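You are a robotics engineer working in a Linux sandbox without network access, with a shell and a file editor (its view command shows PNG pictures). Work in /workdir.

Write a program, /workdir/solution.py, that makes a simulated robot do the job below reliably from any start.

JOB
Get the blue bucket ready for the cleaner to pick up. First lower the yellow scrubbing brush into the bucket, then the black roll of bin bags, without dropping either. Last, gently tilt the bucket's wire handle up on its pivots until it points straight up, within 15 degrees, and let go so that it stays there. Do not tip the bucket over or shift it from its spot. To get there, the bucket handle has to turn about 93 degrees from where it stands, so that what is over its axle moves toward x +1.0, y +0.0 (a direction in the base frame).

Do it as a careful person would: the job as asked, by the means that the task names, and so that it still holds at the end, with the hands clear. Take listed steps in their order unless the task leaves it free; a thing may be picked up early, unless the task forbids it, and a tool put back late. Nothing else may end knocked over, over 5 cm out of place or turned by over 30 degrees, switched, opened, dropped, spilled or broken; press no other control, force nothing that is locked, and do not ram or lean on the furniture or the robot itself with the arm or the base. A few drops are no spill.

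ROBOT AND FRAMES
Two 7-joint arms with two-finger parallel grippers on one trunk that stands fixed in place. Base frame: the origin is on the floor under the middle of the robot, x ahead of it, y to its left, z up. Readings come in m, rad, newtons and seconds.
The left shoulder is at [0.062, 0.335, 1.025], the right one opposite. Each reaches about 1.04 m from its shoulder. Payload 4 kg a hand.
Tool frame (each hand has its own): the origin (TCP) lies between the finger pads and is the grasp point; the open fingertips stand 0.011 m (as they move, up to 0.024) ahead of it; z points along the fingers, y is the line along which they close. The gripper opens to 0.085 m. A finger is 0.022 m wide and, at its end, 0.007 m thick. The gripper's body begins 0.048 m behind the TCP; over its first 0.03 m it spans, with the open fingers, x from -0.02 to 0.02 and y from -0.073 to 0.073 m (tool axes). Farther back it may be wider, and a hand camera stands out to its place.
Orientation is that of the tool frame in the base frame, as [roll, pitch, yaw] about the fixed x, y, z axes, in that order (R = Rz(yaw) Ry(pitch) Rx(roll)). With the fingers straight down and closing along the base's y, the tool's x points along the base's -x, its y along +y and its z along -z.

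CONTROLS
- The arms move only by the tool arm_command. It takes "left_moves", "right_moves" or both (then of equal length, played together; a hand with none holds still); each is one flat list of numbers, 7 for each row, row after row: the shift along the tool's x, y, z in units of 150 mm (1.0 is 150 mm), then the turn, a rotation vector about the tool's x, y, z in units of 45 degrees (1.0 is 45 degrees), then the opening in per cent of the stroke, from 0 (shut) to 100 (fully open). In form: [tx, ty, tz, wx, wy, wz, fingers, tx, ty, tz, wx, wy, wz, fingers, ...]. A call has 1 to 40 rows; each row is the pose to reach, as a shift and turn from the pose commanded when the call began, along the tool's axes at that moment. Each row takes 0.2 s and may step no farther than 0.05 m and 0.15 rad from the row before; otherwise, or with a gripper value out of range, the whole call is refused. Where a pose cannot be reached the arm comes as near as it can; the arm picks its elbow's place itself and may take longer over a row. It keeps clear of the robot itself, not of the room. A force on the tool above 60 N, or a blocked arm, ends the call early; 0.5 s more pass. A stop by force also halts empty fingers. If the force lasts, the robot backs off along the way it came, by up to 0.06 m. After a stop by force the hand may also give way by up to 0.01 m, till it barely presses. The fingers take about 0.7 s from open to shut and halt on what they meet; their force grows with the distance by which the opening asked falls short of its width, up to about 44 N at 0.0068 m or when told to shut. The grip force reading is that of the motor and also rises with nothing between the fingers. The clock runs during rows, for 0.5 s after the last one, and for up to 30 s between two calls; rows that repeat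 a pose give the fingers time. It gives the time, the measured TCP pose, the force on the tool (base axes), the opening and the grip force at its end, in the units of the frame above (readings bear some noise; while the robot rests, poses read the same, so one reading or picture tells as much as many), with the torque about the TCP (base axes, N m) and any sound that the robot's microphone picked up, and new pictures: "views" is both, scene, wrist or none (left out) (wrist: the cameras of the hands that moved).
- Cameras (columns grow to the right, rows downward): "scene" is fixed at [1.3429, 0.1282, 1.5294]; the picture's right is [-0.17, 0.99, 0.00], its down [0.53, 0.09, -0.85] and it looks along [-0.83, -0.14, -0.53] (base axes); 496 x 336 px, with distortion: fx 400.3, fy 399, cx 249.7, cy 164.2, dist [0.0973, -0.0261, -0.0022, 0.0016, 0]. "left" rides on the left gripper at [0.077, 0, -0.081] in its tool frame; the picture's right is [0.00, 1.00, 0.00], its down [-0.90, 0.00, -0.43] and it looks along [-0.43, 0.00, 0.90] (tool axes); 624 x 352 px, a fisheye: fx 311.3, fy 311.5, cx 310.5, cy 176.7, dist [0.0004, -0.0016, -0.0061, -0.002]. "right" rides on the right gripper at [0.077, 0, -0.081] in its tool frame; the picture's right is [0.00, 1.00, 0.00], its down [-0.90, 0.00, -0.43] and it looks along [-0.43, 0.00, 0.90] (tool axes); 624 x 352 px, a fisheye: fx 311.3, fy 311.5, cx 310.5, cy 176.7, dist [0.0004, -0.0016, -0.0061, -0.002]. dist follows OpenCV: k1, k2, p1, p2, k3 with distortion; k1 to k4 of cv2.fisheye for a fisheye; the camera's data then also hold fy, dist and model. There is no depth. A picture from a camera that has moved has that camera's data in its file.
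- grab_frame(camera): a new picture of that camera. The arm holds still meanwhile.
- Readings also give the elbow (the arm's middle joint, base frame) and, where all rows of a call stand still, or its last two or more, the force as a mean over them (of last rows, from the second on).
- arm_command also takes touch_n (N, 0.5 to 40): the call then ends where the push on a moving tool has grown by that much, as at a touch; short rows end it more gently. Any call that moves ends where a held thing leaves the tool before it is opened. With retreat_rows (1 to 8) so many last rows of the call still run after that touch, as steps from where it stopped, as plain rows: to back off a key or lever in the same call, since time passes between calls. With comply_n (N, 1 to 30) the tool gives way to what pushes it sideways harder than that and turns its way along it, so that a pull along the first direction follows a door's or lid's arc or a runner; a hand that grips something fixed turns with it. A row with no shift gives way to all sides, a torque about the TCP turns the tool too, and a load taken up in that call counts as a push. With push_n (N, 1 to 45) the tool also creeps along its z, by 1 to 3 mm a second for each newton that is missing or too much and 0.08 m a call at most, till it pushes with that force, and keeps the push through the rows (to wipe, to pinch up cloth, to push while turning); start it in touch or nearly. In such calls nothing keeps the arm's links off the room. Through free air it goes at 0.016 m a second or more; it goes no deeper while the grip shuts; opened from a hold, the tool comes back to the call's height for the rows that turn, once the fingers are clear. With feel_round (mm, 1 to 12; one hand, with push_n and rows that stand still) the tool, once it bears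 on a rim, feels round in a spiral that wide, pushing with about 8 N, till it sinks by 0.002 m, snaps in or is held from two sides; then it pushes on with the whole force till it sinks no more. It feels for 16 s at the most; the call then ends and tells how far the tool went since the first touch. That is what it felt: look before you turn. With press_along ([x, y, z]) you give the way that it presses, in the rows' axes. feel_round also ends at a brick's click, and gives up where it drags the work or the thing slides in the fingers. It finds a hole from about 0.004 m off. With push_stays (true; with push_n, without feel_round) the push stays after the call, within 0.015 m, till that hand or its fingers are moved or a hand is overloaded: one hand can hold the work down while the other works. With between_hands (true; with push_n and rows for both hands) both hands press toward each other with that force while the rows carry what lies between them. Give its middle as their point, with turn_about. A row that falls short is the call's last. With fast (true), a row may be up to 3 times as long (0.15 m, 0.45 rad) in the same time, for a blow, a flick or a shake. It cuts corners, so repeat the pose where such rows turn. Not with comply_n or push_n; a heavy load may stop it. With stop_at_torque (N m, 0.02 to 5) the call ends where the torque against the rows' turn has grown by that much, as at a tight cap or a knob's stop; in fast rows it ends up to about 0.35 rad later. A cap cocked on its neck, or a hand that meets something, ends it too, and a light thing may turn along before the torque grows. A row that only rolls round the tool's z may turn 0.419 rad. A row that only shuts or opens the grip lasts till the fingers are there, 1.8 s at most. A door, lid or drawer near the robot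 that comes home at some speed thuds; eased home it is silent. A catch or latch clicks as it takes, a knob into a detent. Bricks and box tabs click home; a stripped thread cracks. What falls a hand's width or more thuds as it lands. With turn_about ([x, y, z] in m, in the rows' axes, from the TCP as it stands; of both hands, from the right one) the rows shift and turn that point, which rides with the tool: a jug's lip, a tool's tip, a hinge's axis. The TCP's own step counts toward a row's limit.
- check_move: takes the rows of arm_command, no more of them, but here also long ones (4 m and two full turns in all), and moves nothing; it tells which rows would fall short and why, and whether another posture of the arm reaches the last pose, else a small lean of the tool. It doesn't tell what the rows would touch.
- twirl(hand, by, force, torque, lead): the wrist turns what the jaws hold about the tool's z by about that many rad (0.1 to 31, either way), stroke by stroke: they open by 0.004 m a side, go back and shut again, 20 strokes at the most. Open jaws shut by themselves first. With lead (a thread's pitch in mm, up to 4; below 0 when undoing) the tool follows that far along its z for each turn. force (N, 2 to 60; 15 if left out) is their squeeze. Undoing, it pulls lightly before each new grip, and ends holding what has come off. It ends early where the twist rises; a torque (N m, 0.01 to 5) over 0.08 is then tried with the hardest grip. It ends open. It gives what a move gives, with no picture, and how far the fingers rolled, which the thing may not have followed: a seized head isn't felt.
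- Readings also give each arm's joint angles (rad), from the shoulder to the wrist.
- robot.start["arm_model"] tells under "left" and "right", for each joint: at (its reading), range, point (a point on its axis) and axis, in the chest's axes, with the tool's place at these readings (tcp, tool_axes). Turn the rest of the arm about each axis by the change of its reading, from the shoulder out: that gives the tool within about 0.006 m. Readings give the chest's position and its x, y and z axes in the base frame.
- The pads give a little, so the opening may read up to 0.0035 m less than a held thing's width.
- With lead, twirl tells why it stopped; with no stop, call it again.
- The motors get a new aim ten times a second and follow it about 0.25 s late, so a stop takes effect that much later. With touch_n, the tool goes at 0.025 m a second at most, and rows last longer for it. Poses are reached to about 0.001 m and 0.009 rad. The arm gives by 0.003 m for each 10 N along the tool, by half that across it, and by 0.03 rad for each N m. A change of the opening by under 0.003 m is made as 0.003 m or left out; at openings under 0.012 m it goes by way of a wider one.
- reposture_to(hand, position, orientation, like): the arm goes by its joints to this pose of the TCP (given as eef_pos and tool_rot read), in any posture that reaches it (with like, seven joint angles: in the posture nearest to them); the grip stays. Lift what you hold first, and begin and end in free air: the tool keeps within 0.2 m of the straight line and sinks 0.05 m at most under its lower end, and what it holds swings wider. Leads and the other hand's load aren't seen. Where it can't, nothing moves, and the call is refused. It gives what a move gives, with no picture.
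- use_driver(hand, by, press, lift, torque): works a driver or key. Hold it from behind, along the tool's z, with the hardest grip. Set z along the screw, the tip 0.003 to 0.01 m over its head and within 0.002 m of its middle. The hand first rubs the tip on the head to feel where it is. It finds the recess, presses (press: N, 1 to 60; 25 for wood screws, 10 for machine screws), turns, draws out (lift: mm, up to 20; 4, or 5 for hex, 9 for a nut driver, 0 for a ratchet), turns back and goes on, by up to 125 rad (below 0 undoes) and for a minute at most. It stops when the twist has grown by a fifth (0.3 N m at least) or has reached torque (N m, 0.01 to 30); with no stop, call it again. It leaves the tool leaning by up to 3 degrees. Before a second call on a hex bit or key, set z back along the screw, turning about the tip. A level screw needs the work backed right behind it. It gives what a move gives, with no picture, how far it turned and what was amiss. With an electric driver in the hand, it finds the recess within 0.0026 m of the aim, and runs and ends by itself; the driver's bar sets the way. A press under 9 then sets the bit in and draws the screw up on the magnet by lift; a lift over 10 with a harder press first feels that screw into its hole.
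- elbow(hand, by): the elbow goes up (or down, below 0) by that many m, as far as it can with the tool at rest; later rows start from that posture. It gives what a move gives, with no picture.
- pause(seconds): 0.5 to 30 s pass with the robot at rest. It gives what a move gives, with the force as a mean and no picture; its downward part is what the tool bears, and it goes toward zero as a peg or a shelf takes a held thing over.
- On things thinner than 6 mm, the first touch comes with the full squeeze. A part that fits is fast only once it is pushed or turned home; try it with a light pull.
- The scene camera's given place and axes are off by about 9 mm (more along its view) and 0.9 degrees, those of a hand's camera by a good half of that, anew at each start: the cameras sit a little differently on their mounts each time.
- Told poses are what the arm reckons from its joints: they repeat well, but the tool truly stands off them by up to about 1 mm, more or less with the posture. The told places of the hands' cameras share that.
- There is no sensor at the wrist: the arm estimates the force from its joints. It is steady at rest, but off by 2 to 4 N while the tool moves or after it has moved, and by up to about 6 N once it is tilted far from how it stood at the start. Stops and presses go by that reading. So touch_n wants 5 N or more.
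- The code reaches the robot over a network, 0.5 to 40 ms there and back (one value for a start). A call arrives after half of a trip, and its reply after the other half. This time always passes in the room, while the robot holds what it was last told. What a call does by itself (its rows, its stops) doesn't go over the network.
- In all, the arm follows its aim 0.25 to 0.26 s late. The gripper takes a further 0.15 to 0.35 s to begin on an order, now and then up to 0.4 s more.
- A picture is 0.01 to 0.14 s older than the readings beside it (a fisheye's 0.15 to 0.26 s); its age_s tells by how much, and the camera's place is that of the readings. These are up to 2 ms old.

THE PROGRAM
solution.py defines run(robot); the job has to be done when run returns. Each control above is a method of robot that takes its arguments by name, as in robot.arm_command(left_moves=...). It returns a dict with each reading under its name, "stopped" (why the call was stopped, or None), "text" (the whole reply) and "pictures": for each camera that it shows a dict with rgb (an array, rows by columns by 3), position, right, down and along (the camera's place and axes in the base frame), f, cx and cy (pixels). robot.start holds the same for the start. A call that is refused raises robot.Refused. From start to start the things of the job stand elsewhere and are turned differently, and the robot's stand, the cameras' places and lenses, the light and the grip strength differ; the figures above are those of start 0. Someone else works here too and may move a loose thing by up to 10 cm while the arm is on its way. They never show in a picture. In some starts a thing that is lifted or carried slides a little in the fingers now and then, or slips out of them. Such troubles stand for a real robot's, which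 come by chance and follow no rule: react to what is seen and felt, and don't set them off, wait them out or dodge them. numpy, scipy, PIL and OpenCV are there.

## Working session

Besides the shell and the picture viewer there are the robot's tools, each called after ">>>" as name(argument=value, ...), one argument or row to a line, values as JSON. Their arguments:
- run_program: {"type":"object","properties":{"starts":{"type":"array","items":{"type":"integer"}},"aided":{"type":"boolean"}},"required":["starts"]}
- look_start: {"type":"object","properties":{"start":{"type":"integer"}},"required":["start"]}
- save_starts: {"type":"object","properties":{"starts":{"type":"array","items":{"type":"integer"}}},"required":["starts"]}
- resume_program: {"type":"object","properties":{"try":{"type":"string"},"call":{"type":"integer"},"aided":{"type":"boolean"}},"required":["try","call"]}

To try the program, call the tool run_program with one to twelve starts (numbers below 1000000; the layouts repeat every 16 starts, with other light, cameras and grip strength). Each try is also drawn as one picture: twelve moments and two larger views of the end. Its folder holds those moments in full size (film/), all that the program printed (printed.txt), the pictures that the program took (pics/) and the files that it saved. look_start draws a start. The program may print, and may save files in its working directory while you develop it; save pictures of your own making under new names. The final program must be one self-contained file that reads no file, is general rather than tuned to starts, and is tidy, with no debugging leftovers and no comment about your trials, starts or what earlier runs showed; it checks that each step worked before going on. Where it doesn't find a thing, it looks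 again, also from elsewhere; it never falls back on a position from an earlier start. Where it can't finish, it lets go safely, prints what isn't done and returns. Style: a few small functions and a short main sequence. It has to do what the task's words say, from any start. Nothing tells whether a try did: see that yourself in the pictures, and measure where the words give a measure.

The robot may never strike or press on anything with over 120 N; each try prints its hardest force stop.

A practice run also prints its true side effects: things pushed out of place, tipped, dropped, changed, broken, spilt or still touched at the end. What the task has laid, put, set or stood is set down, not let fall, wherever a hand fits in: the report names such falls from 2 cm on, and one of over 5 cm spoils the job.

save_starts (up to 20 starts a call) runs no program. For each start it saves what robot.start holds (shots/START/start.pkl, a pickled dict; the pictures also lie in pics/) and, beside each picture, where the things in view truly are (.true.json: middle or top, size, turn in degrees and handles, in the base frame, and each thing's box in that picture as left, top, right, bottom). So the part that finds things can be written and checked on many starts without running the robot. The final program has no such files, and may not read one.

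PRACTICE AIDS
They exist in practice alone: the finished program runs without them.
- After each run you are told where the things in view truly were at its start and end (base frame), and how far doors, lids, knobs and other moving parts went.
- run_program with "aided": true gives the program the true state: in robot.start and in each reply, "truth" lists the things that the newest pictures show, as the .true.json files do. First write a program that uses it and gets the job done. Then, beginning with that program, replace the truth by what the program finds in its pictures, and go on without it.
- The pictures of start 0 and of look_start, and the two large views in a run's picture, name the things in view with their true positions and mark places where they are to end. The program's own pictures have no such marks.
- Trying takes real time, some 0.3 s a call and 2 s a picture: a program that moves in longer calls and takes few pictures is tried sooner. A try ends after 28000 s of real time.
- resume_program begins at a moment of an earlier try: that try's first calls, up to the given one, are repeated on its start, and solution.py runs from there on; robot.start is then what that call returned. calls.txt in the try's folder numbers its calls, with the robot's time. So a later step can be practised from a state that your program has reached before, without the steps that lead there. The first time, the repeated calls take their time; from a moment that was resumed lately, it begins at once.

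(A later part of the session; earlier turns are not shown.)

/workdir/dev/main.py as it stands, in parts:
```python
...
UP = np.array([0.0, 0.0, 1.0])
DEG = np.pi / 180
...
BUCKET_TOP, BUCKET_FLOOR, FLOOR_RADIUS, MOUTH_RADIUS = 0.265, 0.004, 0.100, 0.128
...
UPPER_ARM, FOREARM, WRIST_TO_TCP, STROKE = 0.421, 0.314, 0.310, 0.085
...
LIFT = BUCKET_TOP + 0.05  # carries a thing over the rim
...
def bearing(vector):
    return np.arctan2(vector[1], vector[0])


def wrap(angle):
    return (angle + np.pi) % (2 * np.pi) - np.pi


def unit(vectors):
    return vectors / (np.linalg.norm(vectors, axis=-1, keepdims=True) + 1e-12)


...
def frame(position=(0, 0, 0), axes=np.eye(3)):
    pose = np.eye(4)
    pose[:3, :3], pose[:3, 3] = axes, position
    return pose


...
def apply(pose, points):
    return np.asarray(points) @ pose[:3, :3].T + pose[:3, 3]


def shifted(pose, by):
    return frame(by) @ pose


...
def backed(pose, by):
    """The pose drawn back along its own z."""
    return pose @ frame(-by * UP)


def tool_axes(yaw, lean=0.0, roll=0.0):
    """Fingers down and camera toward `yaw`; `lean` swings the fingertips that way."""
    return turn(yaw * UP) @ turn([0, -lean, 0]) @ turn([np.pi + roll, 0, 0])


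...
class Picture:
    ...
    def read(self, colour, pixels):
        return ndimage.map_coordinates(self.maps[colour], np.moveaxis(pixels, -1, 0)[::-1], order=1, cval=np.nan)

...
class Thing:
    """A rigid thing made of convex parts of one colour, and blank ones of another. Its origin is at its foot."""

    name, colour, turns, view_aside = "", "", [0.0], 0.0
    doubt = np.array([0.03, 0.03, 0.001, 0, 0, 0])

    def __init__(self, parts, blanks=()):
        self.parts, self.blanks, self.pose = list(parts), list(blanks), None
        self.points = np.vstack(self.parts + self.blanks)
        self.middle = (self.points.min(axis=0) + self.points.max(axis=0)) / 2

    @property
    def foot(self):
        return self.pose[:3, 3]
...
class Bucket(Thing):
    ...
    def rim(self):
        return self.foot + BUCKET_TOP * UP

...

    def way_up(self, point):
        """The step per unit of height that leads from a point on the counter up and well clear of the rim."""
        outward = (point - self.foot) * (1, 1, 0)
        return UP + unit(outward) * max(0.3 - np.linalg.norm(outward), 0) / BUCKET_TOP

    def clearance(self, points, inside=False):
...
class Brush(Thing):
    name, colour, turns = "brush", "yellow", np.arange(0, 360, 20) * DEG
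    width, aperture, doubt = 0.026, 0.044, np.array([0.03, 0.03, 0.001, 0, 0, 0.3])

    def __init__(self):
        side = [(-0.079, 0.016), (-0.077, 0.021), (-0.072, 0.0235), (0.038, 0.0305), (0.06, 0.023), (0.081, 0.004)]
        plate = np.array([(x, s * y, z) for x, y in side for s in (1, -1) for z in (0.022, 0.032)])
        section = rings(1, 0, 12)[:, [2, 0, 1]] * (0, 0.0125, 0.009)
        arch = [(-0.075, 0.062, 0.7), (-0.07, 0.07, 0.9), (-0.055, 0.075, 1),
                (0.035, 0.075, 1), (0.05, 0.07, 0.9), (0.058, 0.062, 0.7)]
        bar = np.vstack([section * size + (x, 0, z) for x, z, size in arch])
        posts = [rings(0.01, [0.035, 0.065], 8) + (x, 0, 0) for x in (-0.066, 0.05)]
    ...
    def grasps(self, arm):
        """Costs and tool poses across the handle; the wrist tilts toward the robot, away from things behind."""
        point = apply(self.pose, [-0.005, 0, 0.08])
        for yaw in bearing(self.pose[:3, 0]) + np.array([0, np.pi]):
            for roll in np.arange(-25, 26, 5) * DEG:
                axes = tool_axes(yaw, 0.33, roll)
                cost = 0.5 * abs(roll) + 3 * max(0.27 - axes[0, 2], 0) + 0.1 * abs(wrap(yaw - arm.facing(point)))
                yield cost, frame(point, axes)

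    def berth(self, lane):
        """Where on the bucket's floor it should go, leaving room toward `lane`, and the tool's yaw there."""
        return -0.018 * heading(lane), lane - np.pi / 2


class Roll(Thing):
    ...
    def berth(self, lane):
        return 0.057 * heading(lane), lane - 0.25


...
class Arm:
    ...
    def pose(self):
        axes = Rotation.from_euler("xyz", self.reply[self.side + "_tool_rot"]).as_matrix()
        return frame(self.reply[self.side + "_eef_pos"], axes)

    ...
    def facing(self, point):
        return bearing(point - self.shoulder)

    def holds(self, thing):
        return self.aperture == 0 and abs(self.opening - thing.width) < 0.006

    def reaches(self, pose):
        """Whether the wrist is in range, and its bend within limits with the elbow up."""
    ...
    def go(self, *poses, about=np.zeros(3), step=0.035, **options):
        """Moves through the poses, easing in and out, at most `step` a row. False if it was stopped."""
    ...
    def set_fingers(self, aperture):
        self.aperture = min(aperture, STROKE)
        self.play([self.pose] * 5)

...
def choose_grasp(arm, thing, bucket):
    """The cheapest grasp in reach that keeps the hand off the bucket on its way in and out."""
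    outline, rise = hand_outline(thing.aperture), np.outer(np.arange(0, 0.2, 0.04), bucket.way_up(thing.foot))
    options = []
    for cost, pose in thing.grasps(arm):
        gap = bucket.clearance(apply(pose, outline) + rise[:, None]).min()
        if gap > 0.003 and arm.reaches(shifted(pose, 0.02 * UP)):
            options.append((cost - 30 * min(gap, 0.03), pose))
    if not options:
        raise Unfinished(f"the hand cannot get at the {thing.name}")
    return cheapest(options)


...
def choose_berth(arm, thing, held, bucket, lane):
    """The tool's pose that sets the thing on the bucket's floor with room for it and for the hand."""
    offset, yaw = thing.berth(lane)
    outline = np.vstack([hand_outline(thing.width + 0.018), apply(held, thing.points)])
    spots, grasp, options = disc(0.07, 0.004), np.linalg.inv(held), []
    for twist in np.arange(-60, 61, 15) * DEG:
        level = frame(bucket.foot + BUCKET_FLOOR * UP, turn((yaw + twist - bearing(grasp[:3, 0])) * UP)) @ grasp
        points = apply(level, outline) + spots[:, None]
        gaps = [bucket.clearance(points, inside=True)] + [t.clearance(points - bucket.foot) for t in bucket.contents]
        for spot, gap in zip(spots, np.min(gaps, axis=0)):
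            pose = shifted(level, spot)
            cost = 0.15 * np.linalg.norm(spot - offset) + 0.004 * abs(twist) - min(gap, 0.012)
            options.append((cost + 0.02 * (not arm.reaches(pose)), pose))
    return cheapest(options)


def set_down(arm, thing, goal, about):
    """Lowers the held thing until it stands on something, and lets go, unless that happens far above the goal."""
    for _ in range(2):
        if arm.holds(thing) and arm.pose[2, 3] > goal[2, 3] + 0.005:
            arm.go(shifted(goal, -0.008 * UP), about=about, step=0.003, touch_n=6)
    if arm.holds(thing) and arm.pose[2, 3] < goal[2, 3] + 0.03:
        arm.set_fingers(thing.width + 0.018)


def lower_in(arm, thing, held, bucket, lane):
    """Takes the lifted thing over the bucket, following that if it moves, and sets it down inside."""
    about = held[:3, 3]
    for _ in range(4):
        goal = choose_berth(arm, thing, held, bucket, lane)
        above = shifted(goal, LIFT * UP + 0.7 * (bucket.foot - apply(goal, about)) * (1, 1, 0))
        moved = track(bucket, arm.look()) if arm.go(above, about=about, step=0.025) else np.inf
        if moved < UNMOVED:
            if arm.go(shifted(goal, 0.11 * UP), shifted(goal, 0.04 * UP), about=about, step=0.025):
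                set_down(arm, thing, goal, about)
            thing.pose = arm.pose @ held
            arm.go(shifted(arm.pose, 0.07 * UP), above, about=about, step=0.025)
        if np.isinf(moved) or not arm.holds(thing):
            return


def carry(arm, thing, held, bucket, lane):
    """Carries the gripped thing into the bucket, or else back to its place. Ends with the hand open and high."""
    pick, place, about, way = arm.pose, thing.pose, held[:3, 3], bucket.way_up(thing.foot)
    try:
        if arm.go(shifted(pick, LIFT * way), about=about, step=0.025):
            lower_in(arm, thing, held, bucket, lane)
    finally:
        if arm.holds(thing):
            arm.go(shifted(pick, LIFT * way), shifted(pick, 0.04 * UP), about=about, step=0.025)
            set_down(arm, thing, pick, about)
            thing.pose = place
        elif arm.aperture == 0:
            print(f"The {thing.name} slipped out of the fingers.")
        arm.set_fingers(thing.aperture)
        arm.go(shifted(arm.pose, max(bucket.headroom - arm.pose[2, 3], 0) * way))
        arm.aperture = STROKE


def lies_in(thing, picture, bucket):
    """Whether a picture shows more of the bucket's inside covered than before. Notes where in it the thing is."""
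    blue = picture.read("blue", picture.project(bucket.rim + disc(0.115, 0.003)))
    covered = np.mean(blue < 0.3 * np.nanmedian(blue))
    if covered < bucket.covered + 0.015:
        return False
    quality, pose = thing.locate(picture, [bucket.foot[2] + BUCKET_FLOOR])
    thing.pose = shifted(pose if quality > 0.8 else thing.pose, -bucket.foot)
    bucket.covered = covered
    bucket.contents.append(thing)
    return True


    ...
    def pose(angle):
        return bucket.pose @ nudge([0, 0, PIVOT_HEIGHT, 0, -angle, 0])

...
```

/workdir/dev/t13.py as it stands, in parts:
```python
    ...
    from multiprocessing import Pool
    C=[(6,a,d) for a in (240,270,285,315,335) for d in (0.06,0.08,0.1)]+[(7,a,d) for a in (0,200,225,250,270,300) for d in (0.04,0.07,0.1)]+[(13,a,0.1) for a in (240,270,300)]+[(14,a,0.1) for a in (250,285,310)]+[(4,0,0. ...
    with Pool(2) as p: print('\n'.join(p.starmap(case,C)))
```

```bash
cd /workdir/dev; cp main.py main_013.py; python3 - <<'E'
s=open('main.py').read()
def rep(a,b,n=1):
    global s
    assert s.count(a)==n,(a,s.count(a)); s=s.replace(a,b)
rep('''    def way_up(self, point):
        """The step per unit of height that leads from a point on the counter up and well clear of the rim."""
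        outward = (point - self.foot) * (1, 1, 0)
        return UP + unit(outward) * max(0.3 - np.linalg.norm(outward), 0) / BUCKET_TOP
''','''    def way_out(self, point, distance):
        """The level shift that takes a point at least that far from the bucket's axis."""
        outward = (point - self.foot) * (1, 1, 0)
        return unit(outward) * max(distance - np.linalg.norm(outward), 0)

    def way_up(self, point):
        """The step per unit of height that leads from a point on the counter up and well clear of the rim."""
        return UP + self.way_out(point, 0.3) / BUCKET_TOP
''')
rep('''    name, colour, turns, view_aside = "", "", [0.0], 0.0
    doubt = np.array([0.03, 0.03, 0.001, 0, 0, 0])
''','''    name, colour = "", ""
    turns = [0.0]      # the headings that are tried first
    view_aside = 0.0   # how far beside it the camera has to be to know it
    elbow_room = 0.0   # how far from the bucket's axis it has to be for a square grip
    doubt = np.array([0.03, 0.03, 0.001, 0, 0, 0])
''')
rep('''    width, aperture, doubt = 0.026, 0.044, np.array([0.03, 0.03, 0.001, 0, 0, 0.3])
''','''    width, aperture, elbow_room = 0.026, 0.044, 0.26
    doubt = np.array([0.03, 0.03, 0.001, 0, 0, 0.3])
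''')
a=s.index('        point = apply(self.pose, [-0.005, 0, 0.08])'); b=s.index('    def berth(self, lane):')
s=s[:a]+'''        for flip, along, lean, roll in itertools.product((0, np.pi), (0, -0.02, 0.02), (0.33, 0.55),
                                                         np.arange(-40, 41, 5) * DEG):
            point, yaw = apply(self.pose, [along - 0.005, 0, 0.08]), bearing(self.pose[:3, 0]) + flip
            axes = tool_axes(yaw, lean, roll)
            awkward = 0.5 * abs(roll) + 3 * max(abs(roll) - 20 * DEG, 0) + 40 * abs(along) + 5 * lean
            turned_away = 3 * max(0.27 - axes[0, 2], 0) + 0.1 * abs(wrap(yaw - arm.facing(point)))
            yield awkward + turned_away, frame(point, axes)

'''+s[b:]
rep("options.append((cost - 30 * min(gap, 0.03), pose))","options.append((cost - 40 * min(gap, 0.018), pose))")
rep("for twist in np.arange(-60, 61, 15) * DEG:","for twist in np.arange(-105, 106, 15) * DEG:")
rep('''            cost = 0.15 * np.linalg.norm(spot - offset) + 0.004 * abs(twist) - min(gap, 0.012)
            options.append((cost + 0.02 * (not arm.reaches(pose)), pose))
''','''            cost = 0.15 * np.linalg.norm(spot - offset) + 0.004 * abs(twist) - min(gap, 0.012, 4 * gap)
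            options.append((cost + 0.05 * (not arm.reaches(pose)), pose))
''')
rep('''            if arm.go(shifted(goal, 0.11 * UP), shifted(goal, 0.04 * UP), about=about, step=0.025):
''','''            if (arm.go(shifted(goal, 0.11 * UP), about=about, step=0.025)
                    and arm.go(shifted(goal, 0.03 * UP), about=about, step=0.005, touch_n=8)):
''')
rep("if arm.holds(thing) and arm.pose[2, 3] < goal[2, 3] + 0.03:","if arm.holds(thing) and arm.pose[2, 3] < goal[2, 3] + 0.02:")
a=s.index('def carry('); b=s.index('def lies_in(')
s=s[:a]+'''def carry(arm, thing, held, bucket, lane):
    """Carries the gripped thing into the bucket, and ends with the hand open and high.

    If that fails, or the thing stood too near the bucket for a square grip, it is set on the counter again."""
    pick, about, way = arm.pose, held[:3, 3], bucket.way_up(thing.foot)
    room = bucket.way_out(thing.foot, thing.elbow_room)
    cramped = np.linalg.norm(room) > 0.035
    lifted = shifted(pick, (0.03 if cramped else LIFT) * way)
    try:
        if arm.go(lifted, about=about, step=0.025) and not cramped:
            lower_in(arm, thing, held, bucket, lane)
    finally:
        if arm.holds(thing):
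            arm.go(lifted, shifted(pick, room + 0.03 * UP), about=about, step=0.025)
            set_down(arm, thing, shifted(pick, room), about)
            thing.pose = shifted(pick, room) @ held
        elif arm.aperture == 0:
            print(f"The {thing.name} slipped out of the fingers.")
        arm.set_fingers(thing.aperture)
        clear = backed(arm.pose, 0.04)
        arm.go(clear, shifted(clear, max(bucket.headroom - clear[2, 3], 0) * way))
        arm.aperture = STROKE


'''+s[b:]
open('main.py','w').write(s)
E
sed -i 's/C=\[(6,a,d)/C=[(k,0,0) for k in range(16)]+[(6,a,d)/' t13.py; time python3 t13.py | cut -c1-150
```

```text
L0 a0 d0 own 166 r 0.345 yaw -39 z [ 0.306 -0.135 -0.942] roll -5 ggap 127 berth [-0.014 -0.014] yaw -45 gap 14/16
L1 a0 d0 own 321 r 0.464 yaw -3 z [ 0.324 -0.017 -0.946] roll 0 ggap 258 berth [-0.014 -0.01 ] yaw -49 gap 14/18
L2 a0 d0 own 231 r 0.402 yaw 52 z [ 0.267  0.201 -0.942] roll 5 ggap 168 berth [-0.014 -0.014] yaw -46 gap 15/19
L3 a0 d0 own 219 r 0.363 yaw 12 z [ 0.317  0.067 -0.946] roll 0 ggap 156 berth [-0.01  -0.014] yaw -42 gap 15/18
L4 a0 d0 own 261 r 0.447 yaw 90 z [ 0.259  0.313 -0.914] roll 14 ggap 168 berth [-0.014 -0.014] yaw -43 gap 16/18
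L5 a0 d0 own 180 r 0.313 yaw 12 z [ 0.317  0.067 -0.946] roll 0 ggap 110 berth [-0.014 -0.014] yaw -42 gap 14/19
L6 a0 d0 own 110 r 0.247 yaw 18 z [ 0.308  0.1   -0.946] roll 0 ggap 45 berth [-0.01  -0.014] yaw -41 gap 15/18
L7 a0 d0 own 85 r 0.271 yaw -86 z [ 0.28  -0.294 -0.914] roll -14 ggap 60 berth [ 0.006 -0.006] yaw -49 gap 14/9
L8 a0 d0 own 260 r 0.444 yaw 69 z [ 0.276  0.236 -0.932] roll 9 ggap 203 berth [-0.014 -0.014] yaw -45 gap 16/16
L9 a0 d0 own 260 r 0.438 yaw 52 z [ 0.267  0.201 -0.942] roll 5 ggap 200 berth [-0.014 -0.014] yaw -47 gap 16/19
L10 a0 d0 own 298 r 0.485 yaw 73 z [ 0.259  0.254 -0.932] roll 9 ggap 222 berth [-0.014 -0.014] yaw -45 gap 16/16
L11 a0 d0 own 241 r 0.422 yaw 51 z [ 0.271  0.196 -0.942] roll 5 ggap 177 berth [-0.014 -0.014] yaw -43 gap 15/19
L12 a0 d0 own 276 r 0.429 yaw -27 z [ 0.289 -0.147 -0.946] roll 0 ggap 221 berth [-0.014 -0.01 ] yaw -56 gap 16/16
L13 a0 d0 own 124 r 0.294 yaw -53 z [ 0.264 -0.205 -0.942] roll -5 ggap 85 berth [-0.01 -0.01] yaw -51 gap 14/16
L14 a0 d0 own 109 r 0.283 yaw -33 z [ 0.272 -0.176 -0.946] roll 0 ggap 70 berth [-0.01  -0.014] yaw -39 gap 16/16
L15 a0 d0 own 297 r 0.453 yaw -28 z [ 0.286 -0.152 -0.946] roll 0 ggap 245 berth [-0.014 -0.014] yaw -45 gap 15/16
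L6 a240 d0.06 own 79 r 0.207 yaw 18 z [ 0.357 -0.067 -0.932] roll 9 ggap 30 berth [-0.01  -0.014] yaw -41 gap 15/18
L6 a240 d0.08 own 66 r 0.196 yaw 18 z [ 0.378 -0.149 -0.914] roll 14 ggap 27 berth [-0.01  -0.014] yaw -41 gap 15/18
L6 a240 d0.1 own 51 r 0.187 yaw 18 z [ 0.395 -0.231 -0.889] roll 19 ggap 25 berth [-0.014 -0.018] yaw -41 gap 12/19
L6 a270 d0.06 own 56 r 0.189 yaw 18 z [ 0.395 -0.231 -0.889] roll 19 ggap 22 berth [-0.014 -0.018] yaw -41 gap 12/19
L6 a270 d0.08 own 39 r 0.170 yaw 18 z [ 0.395 -0.231 -0.889] roll 19 ggap 3 berth [-0.014 -0.018] yaw -41 gap 12/19
L6 a270 d0.1 own 23 r 0.151 NONE
L6 a285 d0.06 own 51 r 0.187 yaw 18 z [ 0.395 -0.231 -0.889] roll 19 ggap 19 berth [-0.014 -0.018] yaw -41 gap 12/19
L6 a285 d0.08 own 31 r 0.167 yaw 18 z [ 0.41  -0.311 -0.857] roll 24 ggap 5 berth [-0.01  -0.022] yaw -41 gap 4/19
L6 a285 d0.1 own 11 r 0.147 NONE
L6 a315 d0.06 own 56 r 0.199 yaw 18 z [ 0.395 -0.231 -0.889] roll 19 ggap 28 berth [-0.014 -0.018] yaw -41 gap 12/19
L6 a315 d0.08 own 39 r 0.184 yaw 18 z [ 0.41  -0.311 -0.857] roll 24 ggap 17 berth [-0.01  -0.022] yaw -41 gap 4/19
L6 a315 d0.1 own 24 r 0.171 yaw 18 z [ 0.421 -0.389 -0.819] roll 28 ggap 9 berth [-0.018 -0.042] yaw -26 gap -1/19
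L6 a335 d0.06 own 71 r 0.216 yaw 18 z [ 0.357 -0.067 -0.932] roll 9 ggap 33 berth [-0.01  -0.014] yaw -41 gap 15/18
L6 a335 d0.08 own 60 r 0.208 yaw 18 z [ 0.378 -0.149 -0.914] roll 14 ggap 29 berth [-0.01  -0.014] yaw -41 gap 15/18
L6 a335 d0.1 own 52 r 0.202 yaw 18 z [ 0.395 -0.231 -0.889] roll 19 ggap 28 berth [-0.014 -0.018] yaw -41 gap 12/19
L7 a0 d0.04 own 89 r 0.276 yaw -86 z [ 0.28  -0.294 -0.914] roll -14 ggap 64 berth [ 0.006 -0.006] yaw -49 gap 14/9
L7 a0 d0.07 own 98 r 0.283 yaw -86 z [ 0.28  -0.294 -0.914] roll -14 ggap 70 berth [ 0.006 -0.006] yaw -49 gap 14/9
L7 a0 d0.1 own 110 r 0.294 yaw -86 z [ 0.28  -0.294 -0.914] roll -14 ggap 76 berth [ 0.006 -0.006] yaw -49 gap 14/9
L7 a200 d0.04 own 73 r 0.258 yaw -86 z [ 0.28  -0.294 -0.914] roll -14 ggap 49 berth [ 0.006 -0.006] yaw -49 gap 14/9
L7 a200 d0.07 own 66 r 0.253 yaw -86 z [ 0.28  -0.294 -0.914] roll -14 ggap 47 berth [ 0.006 -0.006] yaw -49 gap 14/9
L7 a200 d0.1 own 63 r 0.250 yaw -86 z [ 0.28  -0.294 -0.914] roll -14 ggap 49 berth [ 0.006 -0.006] yaw -49 gap 14/9
L7 a225 d0.04 own 57 r 0.243 yaw -86 z [ 0.28  -0.294 -0.914] roll -14 ggap 34 berth [ 0.006 -0.006] yaw -49 gap 14/9
L7 a225 d0.07 own 38 r 0.224 yaw -86 z [ 0.362 -0.28  -0.889] roll -19 ggap 22 berth [0.018 0.014] yaw -49 gap 12/12
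L7 a225 d0.1 own 21 r 0.208 yaw -86 z [ 0.28  -0.294 -0.914] roll -14 ggap 24 berth [0.018 0.002] yaw -49 gap 8/-2
L7 a250 d0.04 own 48 r 0.233 yaw -86 z [ 0.28  -0.294 -0.914] roll -14 ggap 23 berth [ 0.006 -0.006] yaw -49 gap 14/9
L7 a250 d0.07 own 20 r 0.206 yaw -86 z [ 0.28  -0.294 -0.914] roll -14 ggap 16 berth [0.018 0.002] yaw -49 gap 8/-2
L7 a250 d0.1 own -7 r 0.178 impossible
L7 a270 d0.04 own 45 r 0.231 yaw -86 z [ 0.28  -0.294 -0.914] roll -14 ggap 20 berth [ 0.006 -0.006] yaw -49 gap 14/9
L7 a270 d0.07 own 15 r 0.201 yaw -86 z [ 0.28  -0.294 -0.914] roll -14 ggap 10 berth [0.018 0.002] yaw -49 gap 8/-2
L7 a270 d0.1 own -15 r 0.171 impossible
L7 a300 d0.04 own 52 r 0.239 yaw -86 z [ 0.28  -0.294 -0.914] roll -14 ggap 26 berth [ 0.006 -0.006] yaw -49 gap 14/9
L7 a300 d0.07 own 29 r 0.216 yaw -86 z [ 0.28  -0.294 -0.914] roll -14 ggap 23 berth [0.018 0.002] yaw -49 gap 8/-2
L7 a300 d0.1 own 10 r 0.195 yaw -86 z [ 0.293 -0.486 -0.823] roll -13 ggap 16 berth [ 0.018 -0.03 ] yaw -94 gap -11/12
L13 a240 d0.1 own 34 r 0.215 yaw -53 z [ 0.264 -0.205 -0.942] roll -5 ggap 11 berth [-0.01 -0.01] yaw -51 gap 14/16
L13 a270 d0.1 own 26 r 0.194 yaw -53 z [-0.018 -0.406 -0.914] roll 14 ggap 14 berth [-0.01  -0.018] yaw -36 gap 12/16
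L13 a300 d0.1 own 52 r 0.212 yaw -53 z [ 0.125 -0.31  -0.942] roll 5 ggap 15 berth [-0.014 -0.01 ] yaw -51 gap 16/16
L14 a250 d0.1 own 24 r 0.208 yaw -33 z [ 0.173 -0.319 -0.932] roll 9 ggap 10 berth [-0.01  -0.014] yaw -39 gap 16/16
L14 a285 d0.1 own 12 r 0.183 yaw -33 z [ 0.069 -0.453 -0.889] roll 19 ggap 7 berth [-0.01  -0.018] yaw -39 gap 12/16
L14 a310 d0.1 own 38 r 0.197 yaw -33 z [ 0.122 -0.388 -0.914] roll 14 ggap 17 berth [-0.01  -0.014] yaw -39 gap 16/16
L4 a0 d0.1 own 303 r 0.482 yaw 90 z [ 0.423  0.294 -0.857] roll 24 ggap 183 berth [-0.014 -0.022] yaw -43 gap 4/18
L10 a20 d0.1 own 348 r 0.534 yaw 73 z [ 0.339  0.224 -0.914] roll 14 ggap 264 berth [-0.014 -0.018] yaw -45 gap 13/16
real	0m59.163s
user	1m35.656s
sys	0m11.000s
```

```bash
cd /workdir/dev; ls; cat mk.sh; wc main.py; awk 'length>120' main.py; cat main.py | sed -n 1,420p
```

```text
aided1.py
aided2.py
cal.pkl
cal003.npy
cam.py
data.py
fitrim.py
fitrim2.py
held.py
inject.py
main.py
main_010.py
main_013.py
mk.sh
motion.py
moves.py
off.py
show.py
t1.py
t10.py
t11.py
t12.py
t13.py
t2.py
t3.py
t4.py
t5.py
t6.py
t7.py
t8.py
t9.py
vision.py
wrap.py
#!/bin/bash
cd /workdir/dev; cat main.py "$@" > ../solution.py; python3 -m py_compile ../solution.py && rm -rf ../__pycache__
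  878  5051 41934 main.py
"""Lowers the brush and then the roll of bin bags into the bucket, and stands the bucket's handle up."""
import itertools

import cv2
import numpy as np
from scipy import ndimage
from scipy.spatial import ConvexHull
from scipy.spatial.transform import Rotation

UP = np.array([0.0, 0.0, 1.0])
DEG = np.pi / 180

# The things, in metres; heights are over the counter.
BUCKET_TOP, BUCKET_FLOOR, FLOOR_RADIUS, MOUTH_RADIUS = 0.265, 0.004, 0.100, 0.128
PIVOT_HEIGHT, HANDLE_RADIUS, GRIP_RADIUS, GRIP_LENGTH = 0.245, 0.146, 0.0095, 0.082
ROLL_RADIUS, ROLL_LENGTH, BAND_WIDTH = 0.0256, 0.190, 0.082
HANDLE_AT_REST = 93 * DEG

# The robot.
UPPER_ARM, FOREARM, WRIST_TO_TCP, STROKE = 0.421, 0.314, 0.310, 0.085
CAMERA_AT, CAMERA_ALONG = np.array([0.077, 0, -0.081]), np.array([-0.43, 0, 0.9])
CAMERA_MOUNT_DOUBT = np.array([0.004, 0.004, 0.004, 0.007, 0.007, 0.007])
RESTING_JOINTS = [-0.55, 0.25, 0.0, 1.2, 0.0, 1.4, 0.0]

LIFT = BUCKET_TOP + 0.05  # carries a thing over the rim
UNMOVED = 0.008           # a thing seen this near its last place has not moved
NUDGING_APERTURE = 0.06   # the opening while one finger pushes the handle


class Unfinished(Exception):
    """A step cannot be done."""


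def cheapest(options):
    """The best of (cost, choice) pairs."""
    return min(options, key=lambda option: option[0])[1]


# ---------------------------------------------------------------- geometry

def heading(angle):
    return np.array([np.cos(angle), np.sin(angle), 0.0])


def bearing(vector):
    return np.arctan2(vector[1], vector[0])


def wrap(angle):
    return (angle + np.pi) % (2 * np.pi) - np.pi


def unit(vectors):
    return vectors / (np.linalg.norm(vectors, axis=-1, keepdims=True) + 1e-12)


def turn(vector):
    return Rotation.from_rotvec(vector).as_matrix()


def frame(position=(0, 0, 0), axes=np.eye(3)):
    pose = np.eye(4)
    pose[:3, :3], pose[:3, 3] = axes, position
    return pose


def nudge(six):
    """A pose from a shift and a rotation vector."""
    return frame(six[:3], turn(six[3:]))


def apply(pose, points):
    return np.asarray(points) @ pose[:3, :3].T + pose[:3, 3]


def shifted(pose, by):
    return frame(by) @ pose


def raised(pose, height):
    """The pose at that height, unless it is higher already."""
    return shifted(pose, max(height - pose[2, 3], 0) * UP)


def backed(pose, by):
    """The pose drawn back along its own z."""
    return pose @ frame(-by * UP)


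def tool_axes(yaw, lean=0.0, roll=0.0):
    """Fingers down and camera toward `yaw`; `lean` swings the fingertips that way."""
    return turn(yaw * UP) @ turn([0, -lean, 0]) @ turn([np.pi + roll, 0, 0])


def box_edges(x, y, z):
    corners = np.array(list(itertools.product(x, y, z)))
    return np.vstack([np.linspace(a, b, 2 + int(np.linalg.norm(b - a) / 0.02))
                      for a, b in itertools.combinations(corners, 2) if np.sum(a != b) == 1])


def rings(radii, heights, count=24):
    around = np.array([heading(a) for a in np.arange(count) * 2 * np.pi / count])
    return np.vstack([r * around + h * UP for r, h in np.broadcast(radii, heights)])


def disc(radius, spacing):
    steps = np.arange(-radius, radius, spacing)
    return np.array([(x, y, 0) for x in steps for y in steps if np.hypot(x, y) < radius])


def fingertip(opening):
    """How far the fingertips stand ahead of the TCP."""
    return 0.024 - 0.013 * (opening / STROKE) ** 2.2


def finger_parts(opening):
    """Boxes around both fingers and their links, in the tool frame."""
    half = opening / 2
    finger = [box_edges((-0.011, 0.011), (half, half + 0.012), (-0.025, fingertip(opening))),
              box_edges((-0.02, 0.02), (half + 0.005, half + 0.033), (-0.05, -0.024)),
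              box_edges((-0.01, 0.01), (0.02, 0.066 + 0.1 * opening), (-0.095, -0.052))]
    return finger + [part * (1, -1, 1) for part in finger]


def hand_outline(opening):
    plug = box_edges((-0.055, -0.03), (-0.02, 0.02), (-0.122, -0.083))
    camera = box_edges((0.066, 0.1), (-0.014, 0.014), (-0.115, -0.081))
    module = box_edges((0.04, 0.08), (-0.046, 0.046), (-0.162, -0.138))
    wrist = rings(0.04, -np.arange(0.1, 0.28, 0.02), 12)
    return np.vstack([*finger_parts(opening), plug, camera, module, wrist])


# ---------------------------------------------------------------- pictures

class Picture:
    """A camera's picture, as maps of how blue, yellow, black and white each pixel is."""

    def __init__(self, data, arm=None):
        self.told = frame(data["position"], np.transpose([data["right"], data["down"], data["along"]]))
        self.mount = arm.mount if arm else np.zeros(6)
        self.focal, self.middle = np.array([data["f"], data.get("fy", data["f"])]), np.array([data["cx"], data["cy"]])
        fisheye, terms = data.get("model") == "fisheye", np.array(data.get("dist", np.zeros(5)))
        self.angles = np.linspace(0, 1.5 if fisheye else 1.0, 600)
        plain, terms = (self.angles, terms[:4]) if fisheye else (np.tan(self.angles), terms[[0, 1, 4]])
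        self.radii = np.maximum.accumulate(plain * np.polyval([*terms[::-1], 1], plain ** 2))

        red, green, blue = cv2.GaussianBlur(data["rgb"].astype(np.float32), (0, 0), 0.7).transpose(2, 0, 1)
        self.maps = {"blue": (blue - red) / 70,
                     "yellow": np.maximum(green - blue - np.abs(red - green), 0) / 70,
                     "black": -0.8 * np.log(np.maximum(red, blue) + 20),
                     "white": np.minimum(red, blue) / 160}
        rows, columns = np.indices(red.shape)
        hidden = np.uint8(fisheye & (np.hypot(columns - data["cx"], rows - data["cy"]) > 0.99 * data["f"]))
        for part in finger_parts(arm.opening) if arm else []:
            cv2.fillConvexPoly(hidden, self.shadow(apply(arm.pose, part)), 1)
        self.hidden = ndimage.binary_dilation(hidden, iterations=4)
        for values in self.maps.values():
            values[self.hidden] = np.nan

    @property
    def place(self):
        return self.told @ nudge(self.mount)

    def project(self, points, place=None):
        local = apply(np.linalg.inv(self.place if place is None else place), points)
        angle = np.arctan2(np.hypot(local[..., :1], local[..., 1:2]), local[..., 2:])
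        return self.middle + self.focal * unit(local[..., :2]) * np.interp(angle, self.angles, self.radii)

    def ray(self, pixel):
        flat = (pixel - self.middle) / self.focal
        angle = np.interp(np.linalg.norm(flat), self.radii, self.angles)
        return self.place[:3, :3] @ (np.sin(angle) * heading(bearing(flat)) + np.cos(angle) * UP)

    def shadow(self, points):
        return cv2.convexHull(np.int32(self.project(points)))

    def read(self, colour, pixels):
        return ndimage.map_coordinates(self.maps[colour], np.moveaxis(pixels, -1, 0)[::-1], order=1, cval=np.nan)

    def silhouette(self, parts, blanks):
        """Points on the joint outline of convex parts, and the outward directions there in the picture."""
        def flatten(points):
            local = apply(np.linalg.inv(self.place), points)
            return local / np.maximum(local[:, 2:], 0.01)

        hulls = [ConvexHull(flatten(part)[:, :2], qhull_options="QJ") for part in parts + blanks]
        pairs = []
        for part, hull in zip(parts, hulls):
            loop = part[np.append(hull.vertices, hull.vertices[0])]
            marks = np.append(0, np.cumsum(np.linalg.norm(np.diff(self.project(loop), axis=0), axis=1) + 1e-3))
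            at = np.arange(0, marks[-1], 4)[:, None] + (0, 0.5)
            pairs.append(np.stack([np.interp(at, marks, coordinate) for coordinate in loop.T], axis=-1))
        pairs = np.vstack(pairs)
        pairs = pairs[np.all([(flatten(pairs[:, 0]) @ h.equations.T).max(axis=1) > -0.002 for h in hulls], axis=0)]
        along = unit(self.project(pairs[:, 1]) - self.project(pairs[:, 0]))
        return pairs[:, 0], along[:, ::-1] * (1, -1)

    def edges(self, thing, pose, span):
        """Outline points, their normals, and how many pixels outward the thing's colour really ends.

        That is infinite where no edge is near, and NaN where the point is out of sight."""
        points, normals = self.silhouette(*([apply(pose, p) for p in parts] for parts in (thing.parts, thing.blanks)))
        steps = np.arange(-span - 3, span + 3.1, 0.5)
        profile = self.read(thing.colour, self.project(points)[:, None] + steps[:, None] * normals[:, None])
        drop = sum(np.roll(profile, k, axis=1) - np.roll(profile, -k, axis=1) for k in (1, 3, 6))[:, 6:-6] / 3
        steps = steps[6:-6]
        best = np.argmax(np.nan_to_num(drop) * (1 - 0.4 * np.abs(steps) / span), axis=1)
        offsets = np.where(drop[np.arange(len(best)), best] > 0.2, steps[best], np.inf)
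        return points, normals, np.where(np.isnan(drop[:, 2 * span]), np.nan, offsets)


def match(thing, pose, pictures, within=2):
    """The share of the thing's outline that the pictures bear out."""
    offsets = np.concatenate([picture.edges(thing, pose, 2 * within + 2)[2] for picture in pictures])
    return np.sum(np.abs(offsets) <= within) / max(np.sum(~np.isnan(offsets)), 0.45 * len(offsets), 1)


def refine(thing, pose, pictures, doubt, mount_doubt=np.zeros(6), widest=24):
    """Pulls the thing's outline onto the pictures' edges; with `mount_doubt` it corrects the camera's mount too."""
    scale, state, mount = np.append(doubt, mount_doubt), np.zeros(12), pictures[0].mount
    first, centre = mount.copy(), frame(apply(pose, thing.middle))

    def change(state):
        return centre @ nudge(state[:6] * doubt) @ np.linalg.inv(centre)

    for span in np.geomspace(widest, 4, 10).astype(int):
        stiffness, pull = np.eye(12), -state
        for picture in pictures:
            points, normals, offsets = picture.edges(thing, change(state) @ pose, span)
            points, normals, offsets = (values[np.isfinite(offsets)] for values in (points, normals, offsets))
            points = apply(np.linalg.inv(change(state)), points)
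            trials = [picture.project(apply(change(s), points), picture.told @ nudge(first + s[6:] * scale[6:]))
                      for s in state + np.vstack([np.zeros(12), 0.01 * np.eye(12)])]
            slopes = np.sum((trials[1:] - trials[0]) * normals, axis=2) / 0.01
            weights = 0.5 / (1 + (4 * offsets / span) ** 2)
            stiffness, pull = stiffness + slopes * weights @ slopes.T, pull + slopes @ (weights * offsets)
        state += np.linalg.solve(stiffness, pull)
        mount[:] = first + state[6:] * scale[6:]
    return change(state) @ pose


# ---------------------------------------------------------------- things

class Thing:
    """A rigid thing made of convex parts of one colour, and blank ones of another. Its origin is at its foot."""

    name, colour = "", ""
    turns = [0.0]      # the headings that are tried first
    view_aside = 0.0   # how far beside it the camera has to be to know it
    elbow_room = 0.0   # how far from the bucket's axis it has to be for a square grip
    doubt = np.array([0.03, 0.03, 0.001, 0, 0, 0])

    def __init__(self, parts, blanks=()):
        self.parts, self.blanks, self.pose = list(parts), list(blanks), None
        self.points = np.vstack(self.parts + self.blanks)
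        self.middle = (self.points.min(axis=0) + self.points.max(axis=0)) / 2

    @property
    def foot(self):
        return self.pose[:3, 3]

    def guesses(self, picture, levels):
        """For the largest patches of the thing's colour, the standing poses that cover them best."""
        labels, _ = ndimage.label(picture.maps[self.colour] > 0.35)
        areas = np.bincount(labels.ravel())[1:]
        for index in np.argsort(-areas)[:min(3, np.sum(areas > 80))]:
            patch = ndimage.binary_fill_holes(labels == index + 1)
            ray, eye = picture.ray(np.argwhere(patch).mean(axis=0)[::-1]), picture.place[:3, 3]
            poses = [frame(eye + ray * (level + self.middle[2] - eye[2]) / ray[2] - self.middle[2] * UP, turn(a * UP))
                     for level in levels for a in self.turns if ray[2] < -0.1 and level + self.middle[2] < eye[2]]
            yield from sorted(poses, key=lambda pose: -self.overlap(pose, picture, patch))[:4]

    def overlap(self, pose, picture, patch):
        drawn = np.zeros(patch.shape, np.uint8)
        cv2.fillConvexPoly(drawn, picture.shadow(apply(pose, self.points)), 1)
        drawn = (drawn > 0) & ~picture.hidden
        return np.sum(drawn & patch) / np.sum(drawn | patch)

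    def fit(self, picture, starts, levels):
        """The best match in a picture, and its pose, for a thing that stands at one of these levels."""
        doubt = self.doubt + (0, 0, 0.1 * np.ptp(levels), 0, 0, 0)
        poses = [refine(self, pose, [picture], doubt, widest=widest) for pose in starts for widest in (10, 32)]
        poses = [pose for pose in poses if 0.3 < pose[0, 3] < 0.95]
        quality, pose = max(((match(self, pose, [picture]), pose) for pose in poses),
                            key=lambda found: found[0], default=(0, frame()))
        pose[2, 3] = np.clip(pose[2, 3], min(levels), max(levels))
        return quality, pose

    def locate(self, picture, levels):
        return self.fit(picture, self.guesses(picture, levels), levels)

    def clearance(self, points):
        """Least distance of each set of points from the thing's box."""
        local = apply(np.linalg.inv(self.pose), points) - self.middle
        return (np.abs(local) - np.ptp(self.points, axis=0) / 2).max(axis=-1).min(axis=-1)


class Bucket(Thing):
    """Its x points to the spout, and the handle's pivots lie along its y."""

    name, colour = "bucket", "blue"

    def __init__(self):
        tube = np.arange(-90, 91, 45) * DEG
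        lip = rings(0.1335 + 0.005 * np.cos(tube), BUCKET_TOP - 0.005 + 0.005 * np.sin(tube), 72)
        lip[:, :2] *= 1 + 0.072 * np.exp(-(np.arctan2(lip[:, 1:2], lip[:, :1]) / (15 * DEG)) ** 2)
        super().__init__([lip, rings([FLOOR_RADIUS + 0.002, MOUTH_RADIUS + 0.002], [0, BUCKET_TOP - 0.01], 48)])
        self.middle, self.contents, self.covered = BUCKET_TOP / 2 * UP, [], 0.0

    @property
    def rim(self):
        return self.foot + BUCKET_TOP * UP

    @property
    def headroom(self):
        """The height at which a hand passes freely, even over the raised handle."""
        return self.foot[2] + PIVOT_HEIGHT + HANDLE_RADIUS + 0.06

    def way_out(self, point, distance):
        """The level shift that takes a point at least that far from the bucket's axis."""
        outward = (point - self.foot) * (1, 1, 0)
        return unit(outward) * max(distance - np.linalg.norm(outward), 0)

    def way_up(self, point):
        """The step per unit of height that leads from a point on the counter up and well clear of the rim."""
        return UP + self.way_out(point, 0.3) / BUCKET_TOP

    def clearance(self, points, inside=False):
        """Least distance of each set of points from the wall, or outside it also from the resting handle."""
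        local = points - self.foot
        radius, over = np.hypot(local[..., 0], local[..., 1]), local[..., 2] - BUCKET_TOP
        wall = np.interp(over, [-BUCKET_TOP, 0], [FLOOR_RADIUS, MOUTH_RADIUS])
        gap = wall - radius if inside else radius - wall - np.interp(over, [-0.06, -0.04], [0.003, 0.03])
        return np.where((gap > 0) & (over > 0), np.hypot(gap, over), np.maximum(gap, over)).min(axis=-1)


class Brush(Thing):
    name, colour, turns = "brush", "yellow", np.arange(0, 360, 20) * DEG
    width, aperture, elbow_room = 0.026, 0.044, 0.26
    doubt = np.array([0.03, 0.03, 0.001, 0, 0, 0.3])

    def __init__(self):
        side = [(-0.079, 0.016), (-0.077, 0.021), (-0.072, 0.0235), (0.038, 0.0305), (0.06, 0.023), (0.081, 0.004)]
        plate = np.array([(x, s * y, z) for x, y in side for s in (1, -1) for z in (0.022, 0.032)])
        section = rings(1, 0, 12)[:, [2, 0, 1]] * (0, 0.0125, 0.009)
        arch = [(-0.075, 0.062, 0.7), (-0.07, 0.07, 0.9), (-0.055, 0.075, 1),
                (0.035, 0.075, 1), (0.05, 0.07, 0.9), (0.058, 0.062, 0.7)]
        bar = np.vstack([section * size + (x, 0, z) for x, z, size in arch])
        posts = [rings(0.01, [0.035, 0.065], 8) + (x, 0, 0) for x in (-0.066, 0.05)]
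        bristles = plate * (0.9, 0.8, 0) + 0.0005 * UP
        super().__init__([plate, bar, *posts])
        self.points = np.vstack([self.points, bristles])
        self.middle = 0.042 * UP

    def grasps(self, arm):
        """Costs and tool poses across the handle; the wrist tilts toward the robot, away from things behind."""
        for flip, along, lean, roll in itertools.product((0, np.pi), (0, -0.02, 0.02), (0.33, 0.55),
                                                         np.arange(-40, 41, 5) * DEG):
            point, yaw = apply(self.pose, [along - 0.005, 0, 0.08]), bearing(self.pose[:3, 0]) + flip
            axes = tool_axes(yaw, lean, roll)
            awkward = 0.5 * abs(roll) + 3 * max(abs(roll) - 20 * DEG, 0) + 40 * abs(along) + 5 * lean
            turned_away = 3 * max(0.27 - axes[0, 2], 0) + 0.1 * abs(wrap(yaw - arm.facing(point)))
            yield awkward + turned_away, frame(point, axes)

    def berth(self, lane):
        """Where on the bucket's floor it should go, leaving room toward `lane`, and the tool's yaw there."""
        return -0.018 * heading(lane), lane - np.pi / 2


class Roll(Thing):
    name, colour, view_aside = "roll of bin bags", "black", 0.26
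    width, aperture = 2 * ROLL_RADIUS, STROKE

    def __init__(self):
        end = rings(ROLL_RADIUS - np.array([0.002, 0, 0]), [0, 0.004, (ROLL_LENGTH - BAND_WIDTH) / 2])
        band = rings(ROLL_RADIUS, (ROLL_LENGTH + np.array([-1, 1]) * BAND_WIDTH) / 2)
        super().__init__([end, end * (1, 1, -1) + ROLL_LENGTH * UP], [band])

    def guesses(self, picture, levels):
        """The places on the counter where the picture shows two black ends with a light band between them."""
        x, y = np.meshgrid(np.arange(0.3, 0.95, 0.006), np.arange(-0.9, 0.9, 0.006))
        feet = np.stack([x, y, np.full(x.shape, levels[0])], axis=-1)
        front = unit((picture.place[:3, 3] - feet) * (1, 1, 0))

        def black(height, forward, aside):
            points = feet + height * UP + ROLL_RADIUS * (forward * front + aside * np.cross(UP, front))
            return picture.read("black", picture.project(points))

        ends = np.min([black(h, 0.9, s) for h in (0.015, 0.04, 0.15, 0.175) for s in (-0.4, 0.4)], axis=0)
        band = np.median([black(h, 0.9, s) for h in (0.066, 0.095, 0.124) for s in (-0.4, 0.4)], axis=0)
        flanks = np.mean([np.fmax(black(h, 0, -1.5), black(h, 0, 1.5)) for h in (0.03, 0.16)], axis=0)
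        score = np.nan_to_num(np.minimum(ends - band, ends - flanks + 0.4))
        peaks = (score == ndimage.maximum_filter(score, 9)) & (score > 0.25)
        return [frame(foot) for foot in feet[peaks][np.argsort(-score[peaks])[:3]]]

    def grasps(self, arm):
        point = self.foot + (ROLL_LENGTH - 0.03) * UP
        for twist in np.arange(-90, 91, 10) * DEG:
            yield 0.2 * abs(twist), frame(point, tool_axes(arm.facing(point) + twist, 0.52))

    def berth(self, lane):
        return 0.057 * heading(lane), lane - 0.25


class Grip(Thing):
    """The white grip on the bucket's wire handle; its frame is the handle's, with z from the pivots to the grip."""

    name, colour = "handle", "white"

    def __init__(self):
        ends = np.array([-1, -0.9, 0.9, 1]) * GRIP_LENGTH / 2
        super().__init__([rings(GRIP_RADIUS * np.array([0.6, 1, 1, 0.6]), ends, 12)[:, [0, 2, 1]] + HANDLE_RADIUS * UP])


# ---------------------------------------------------------------- arms

class Arm:
    def __init__(self, robot, side):
        self.robot, self.side, self.reply = robot, side, robot.start
        self.outward = 1 if side == "left" else -1
```

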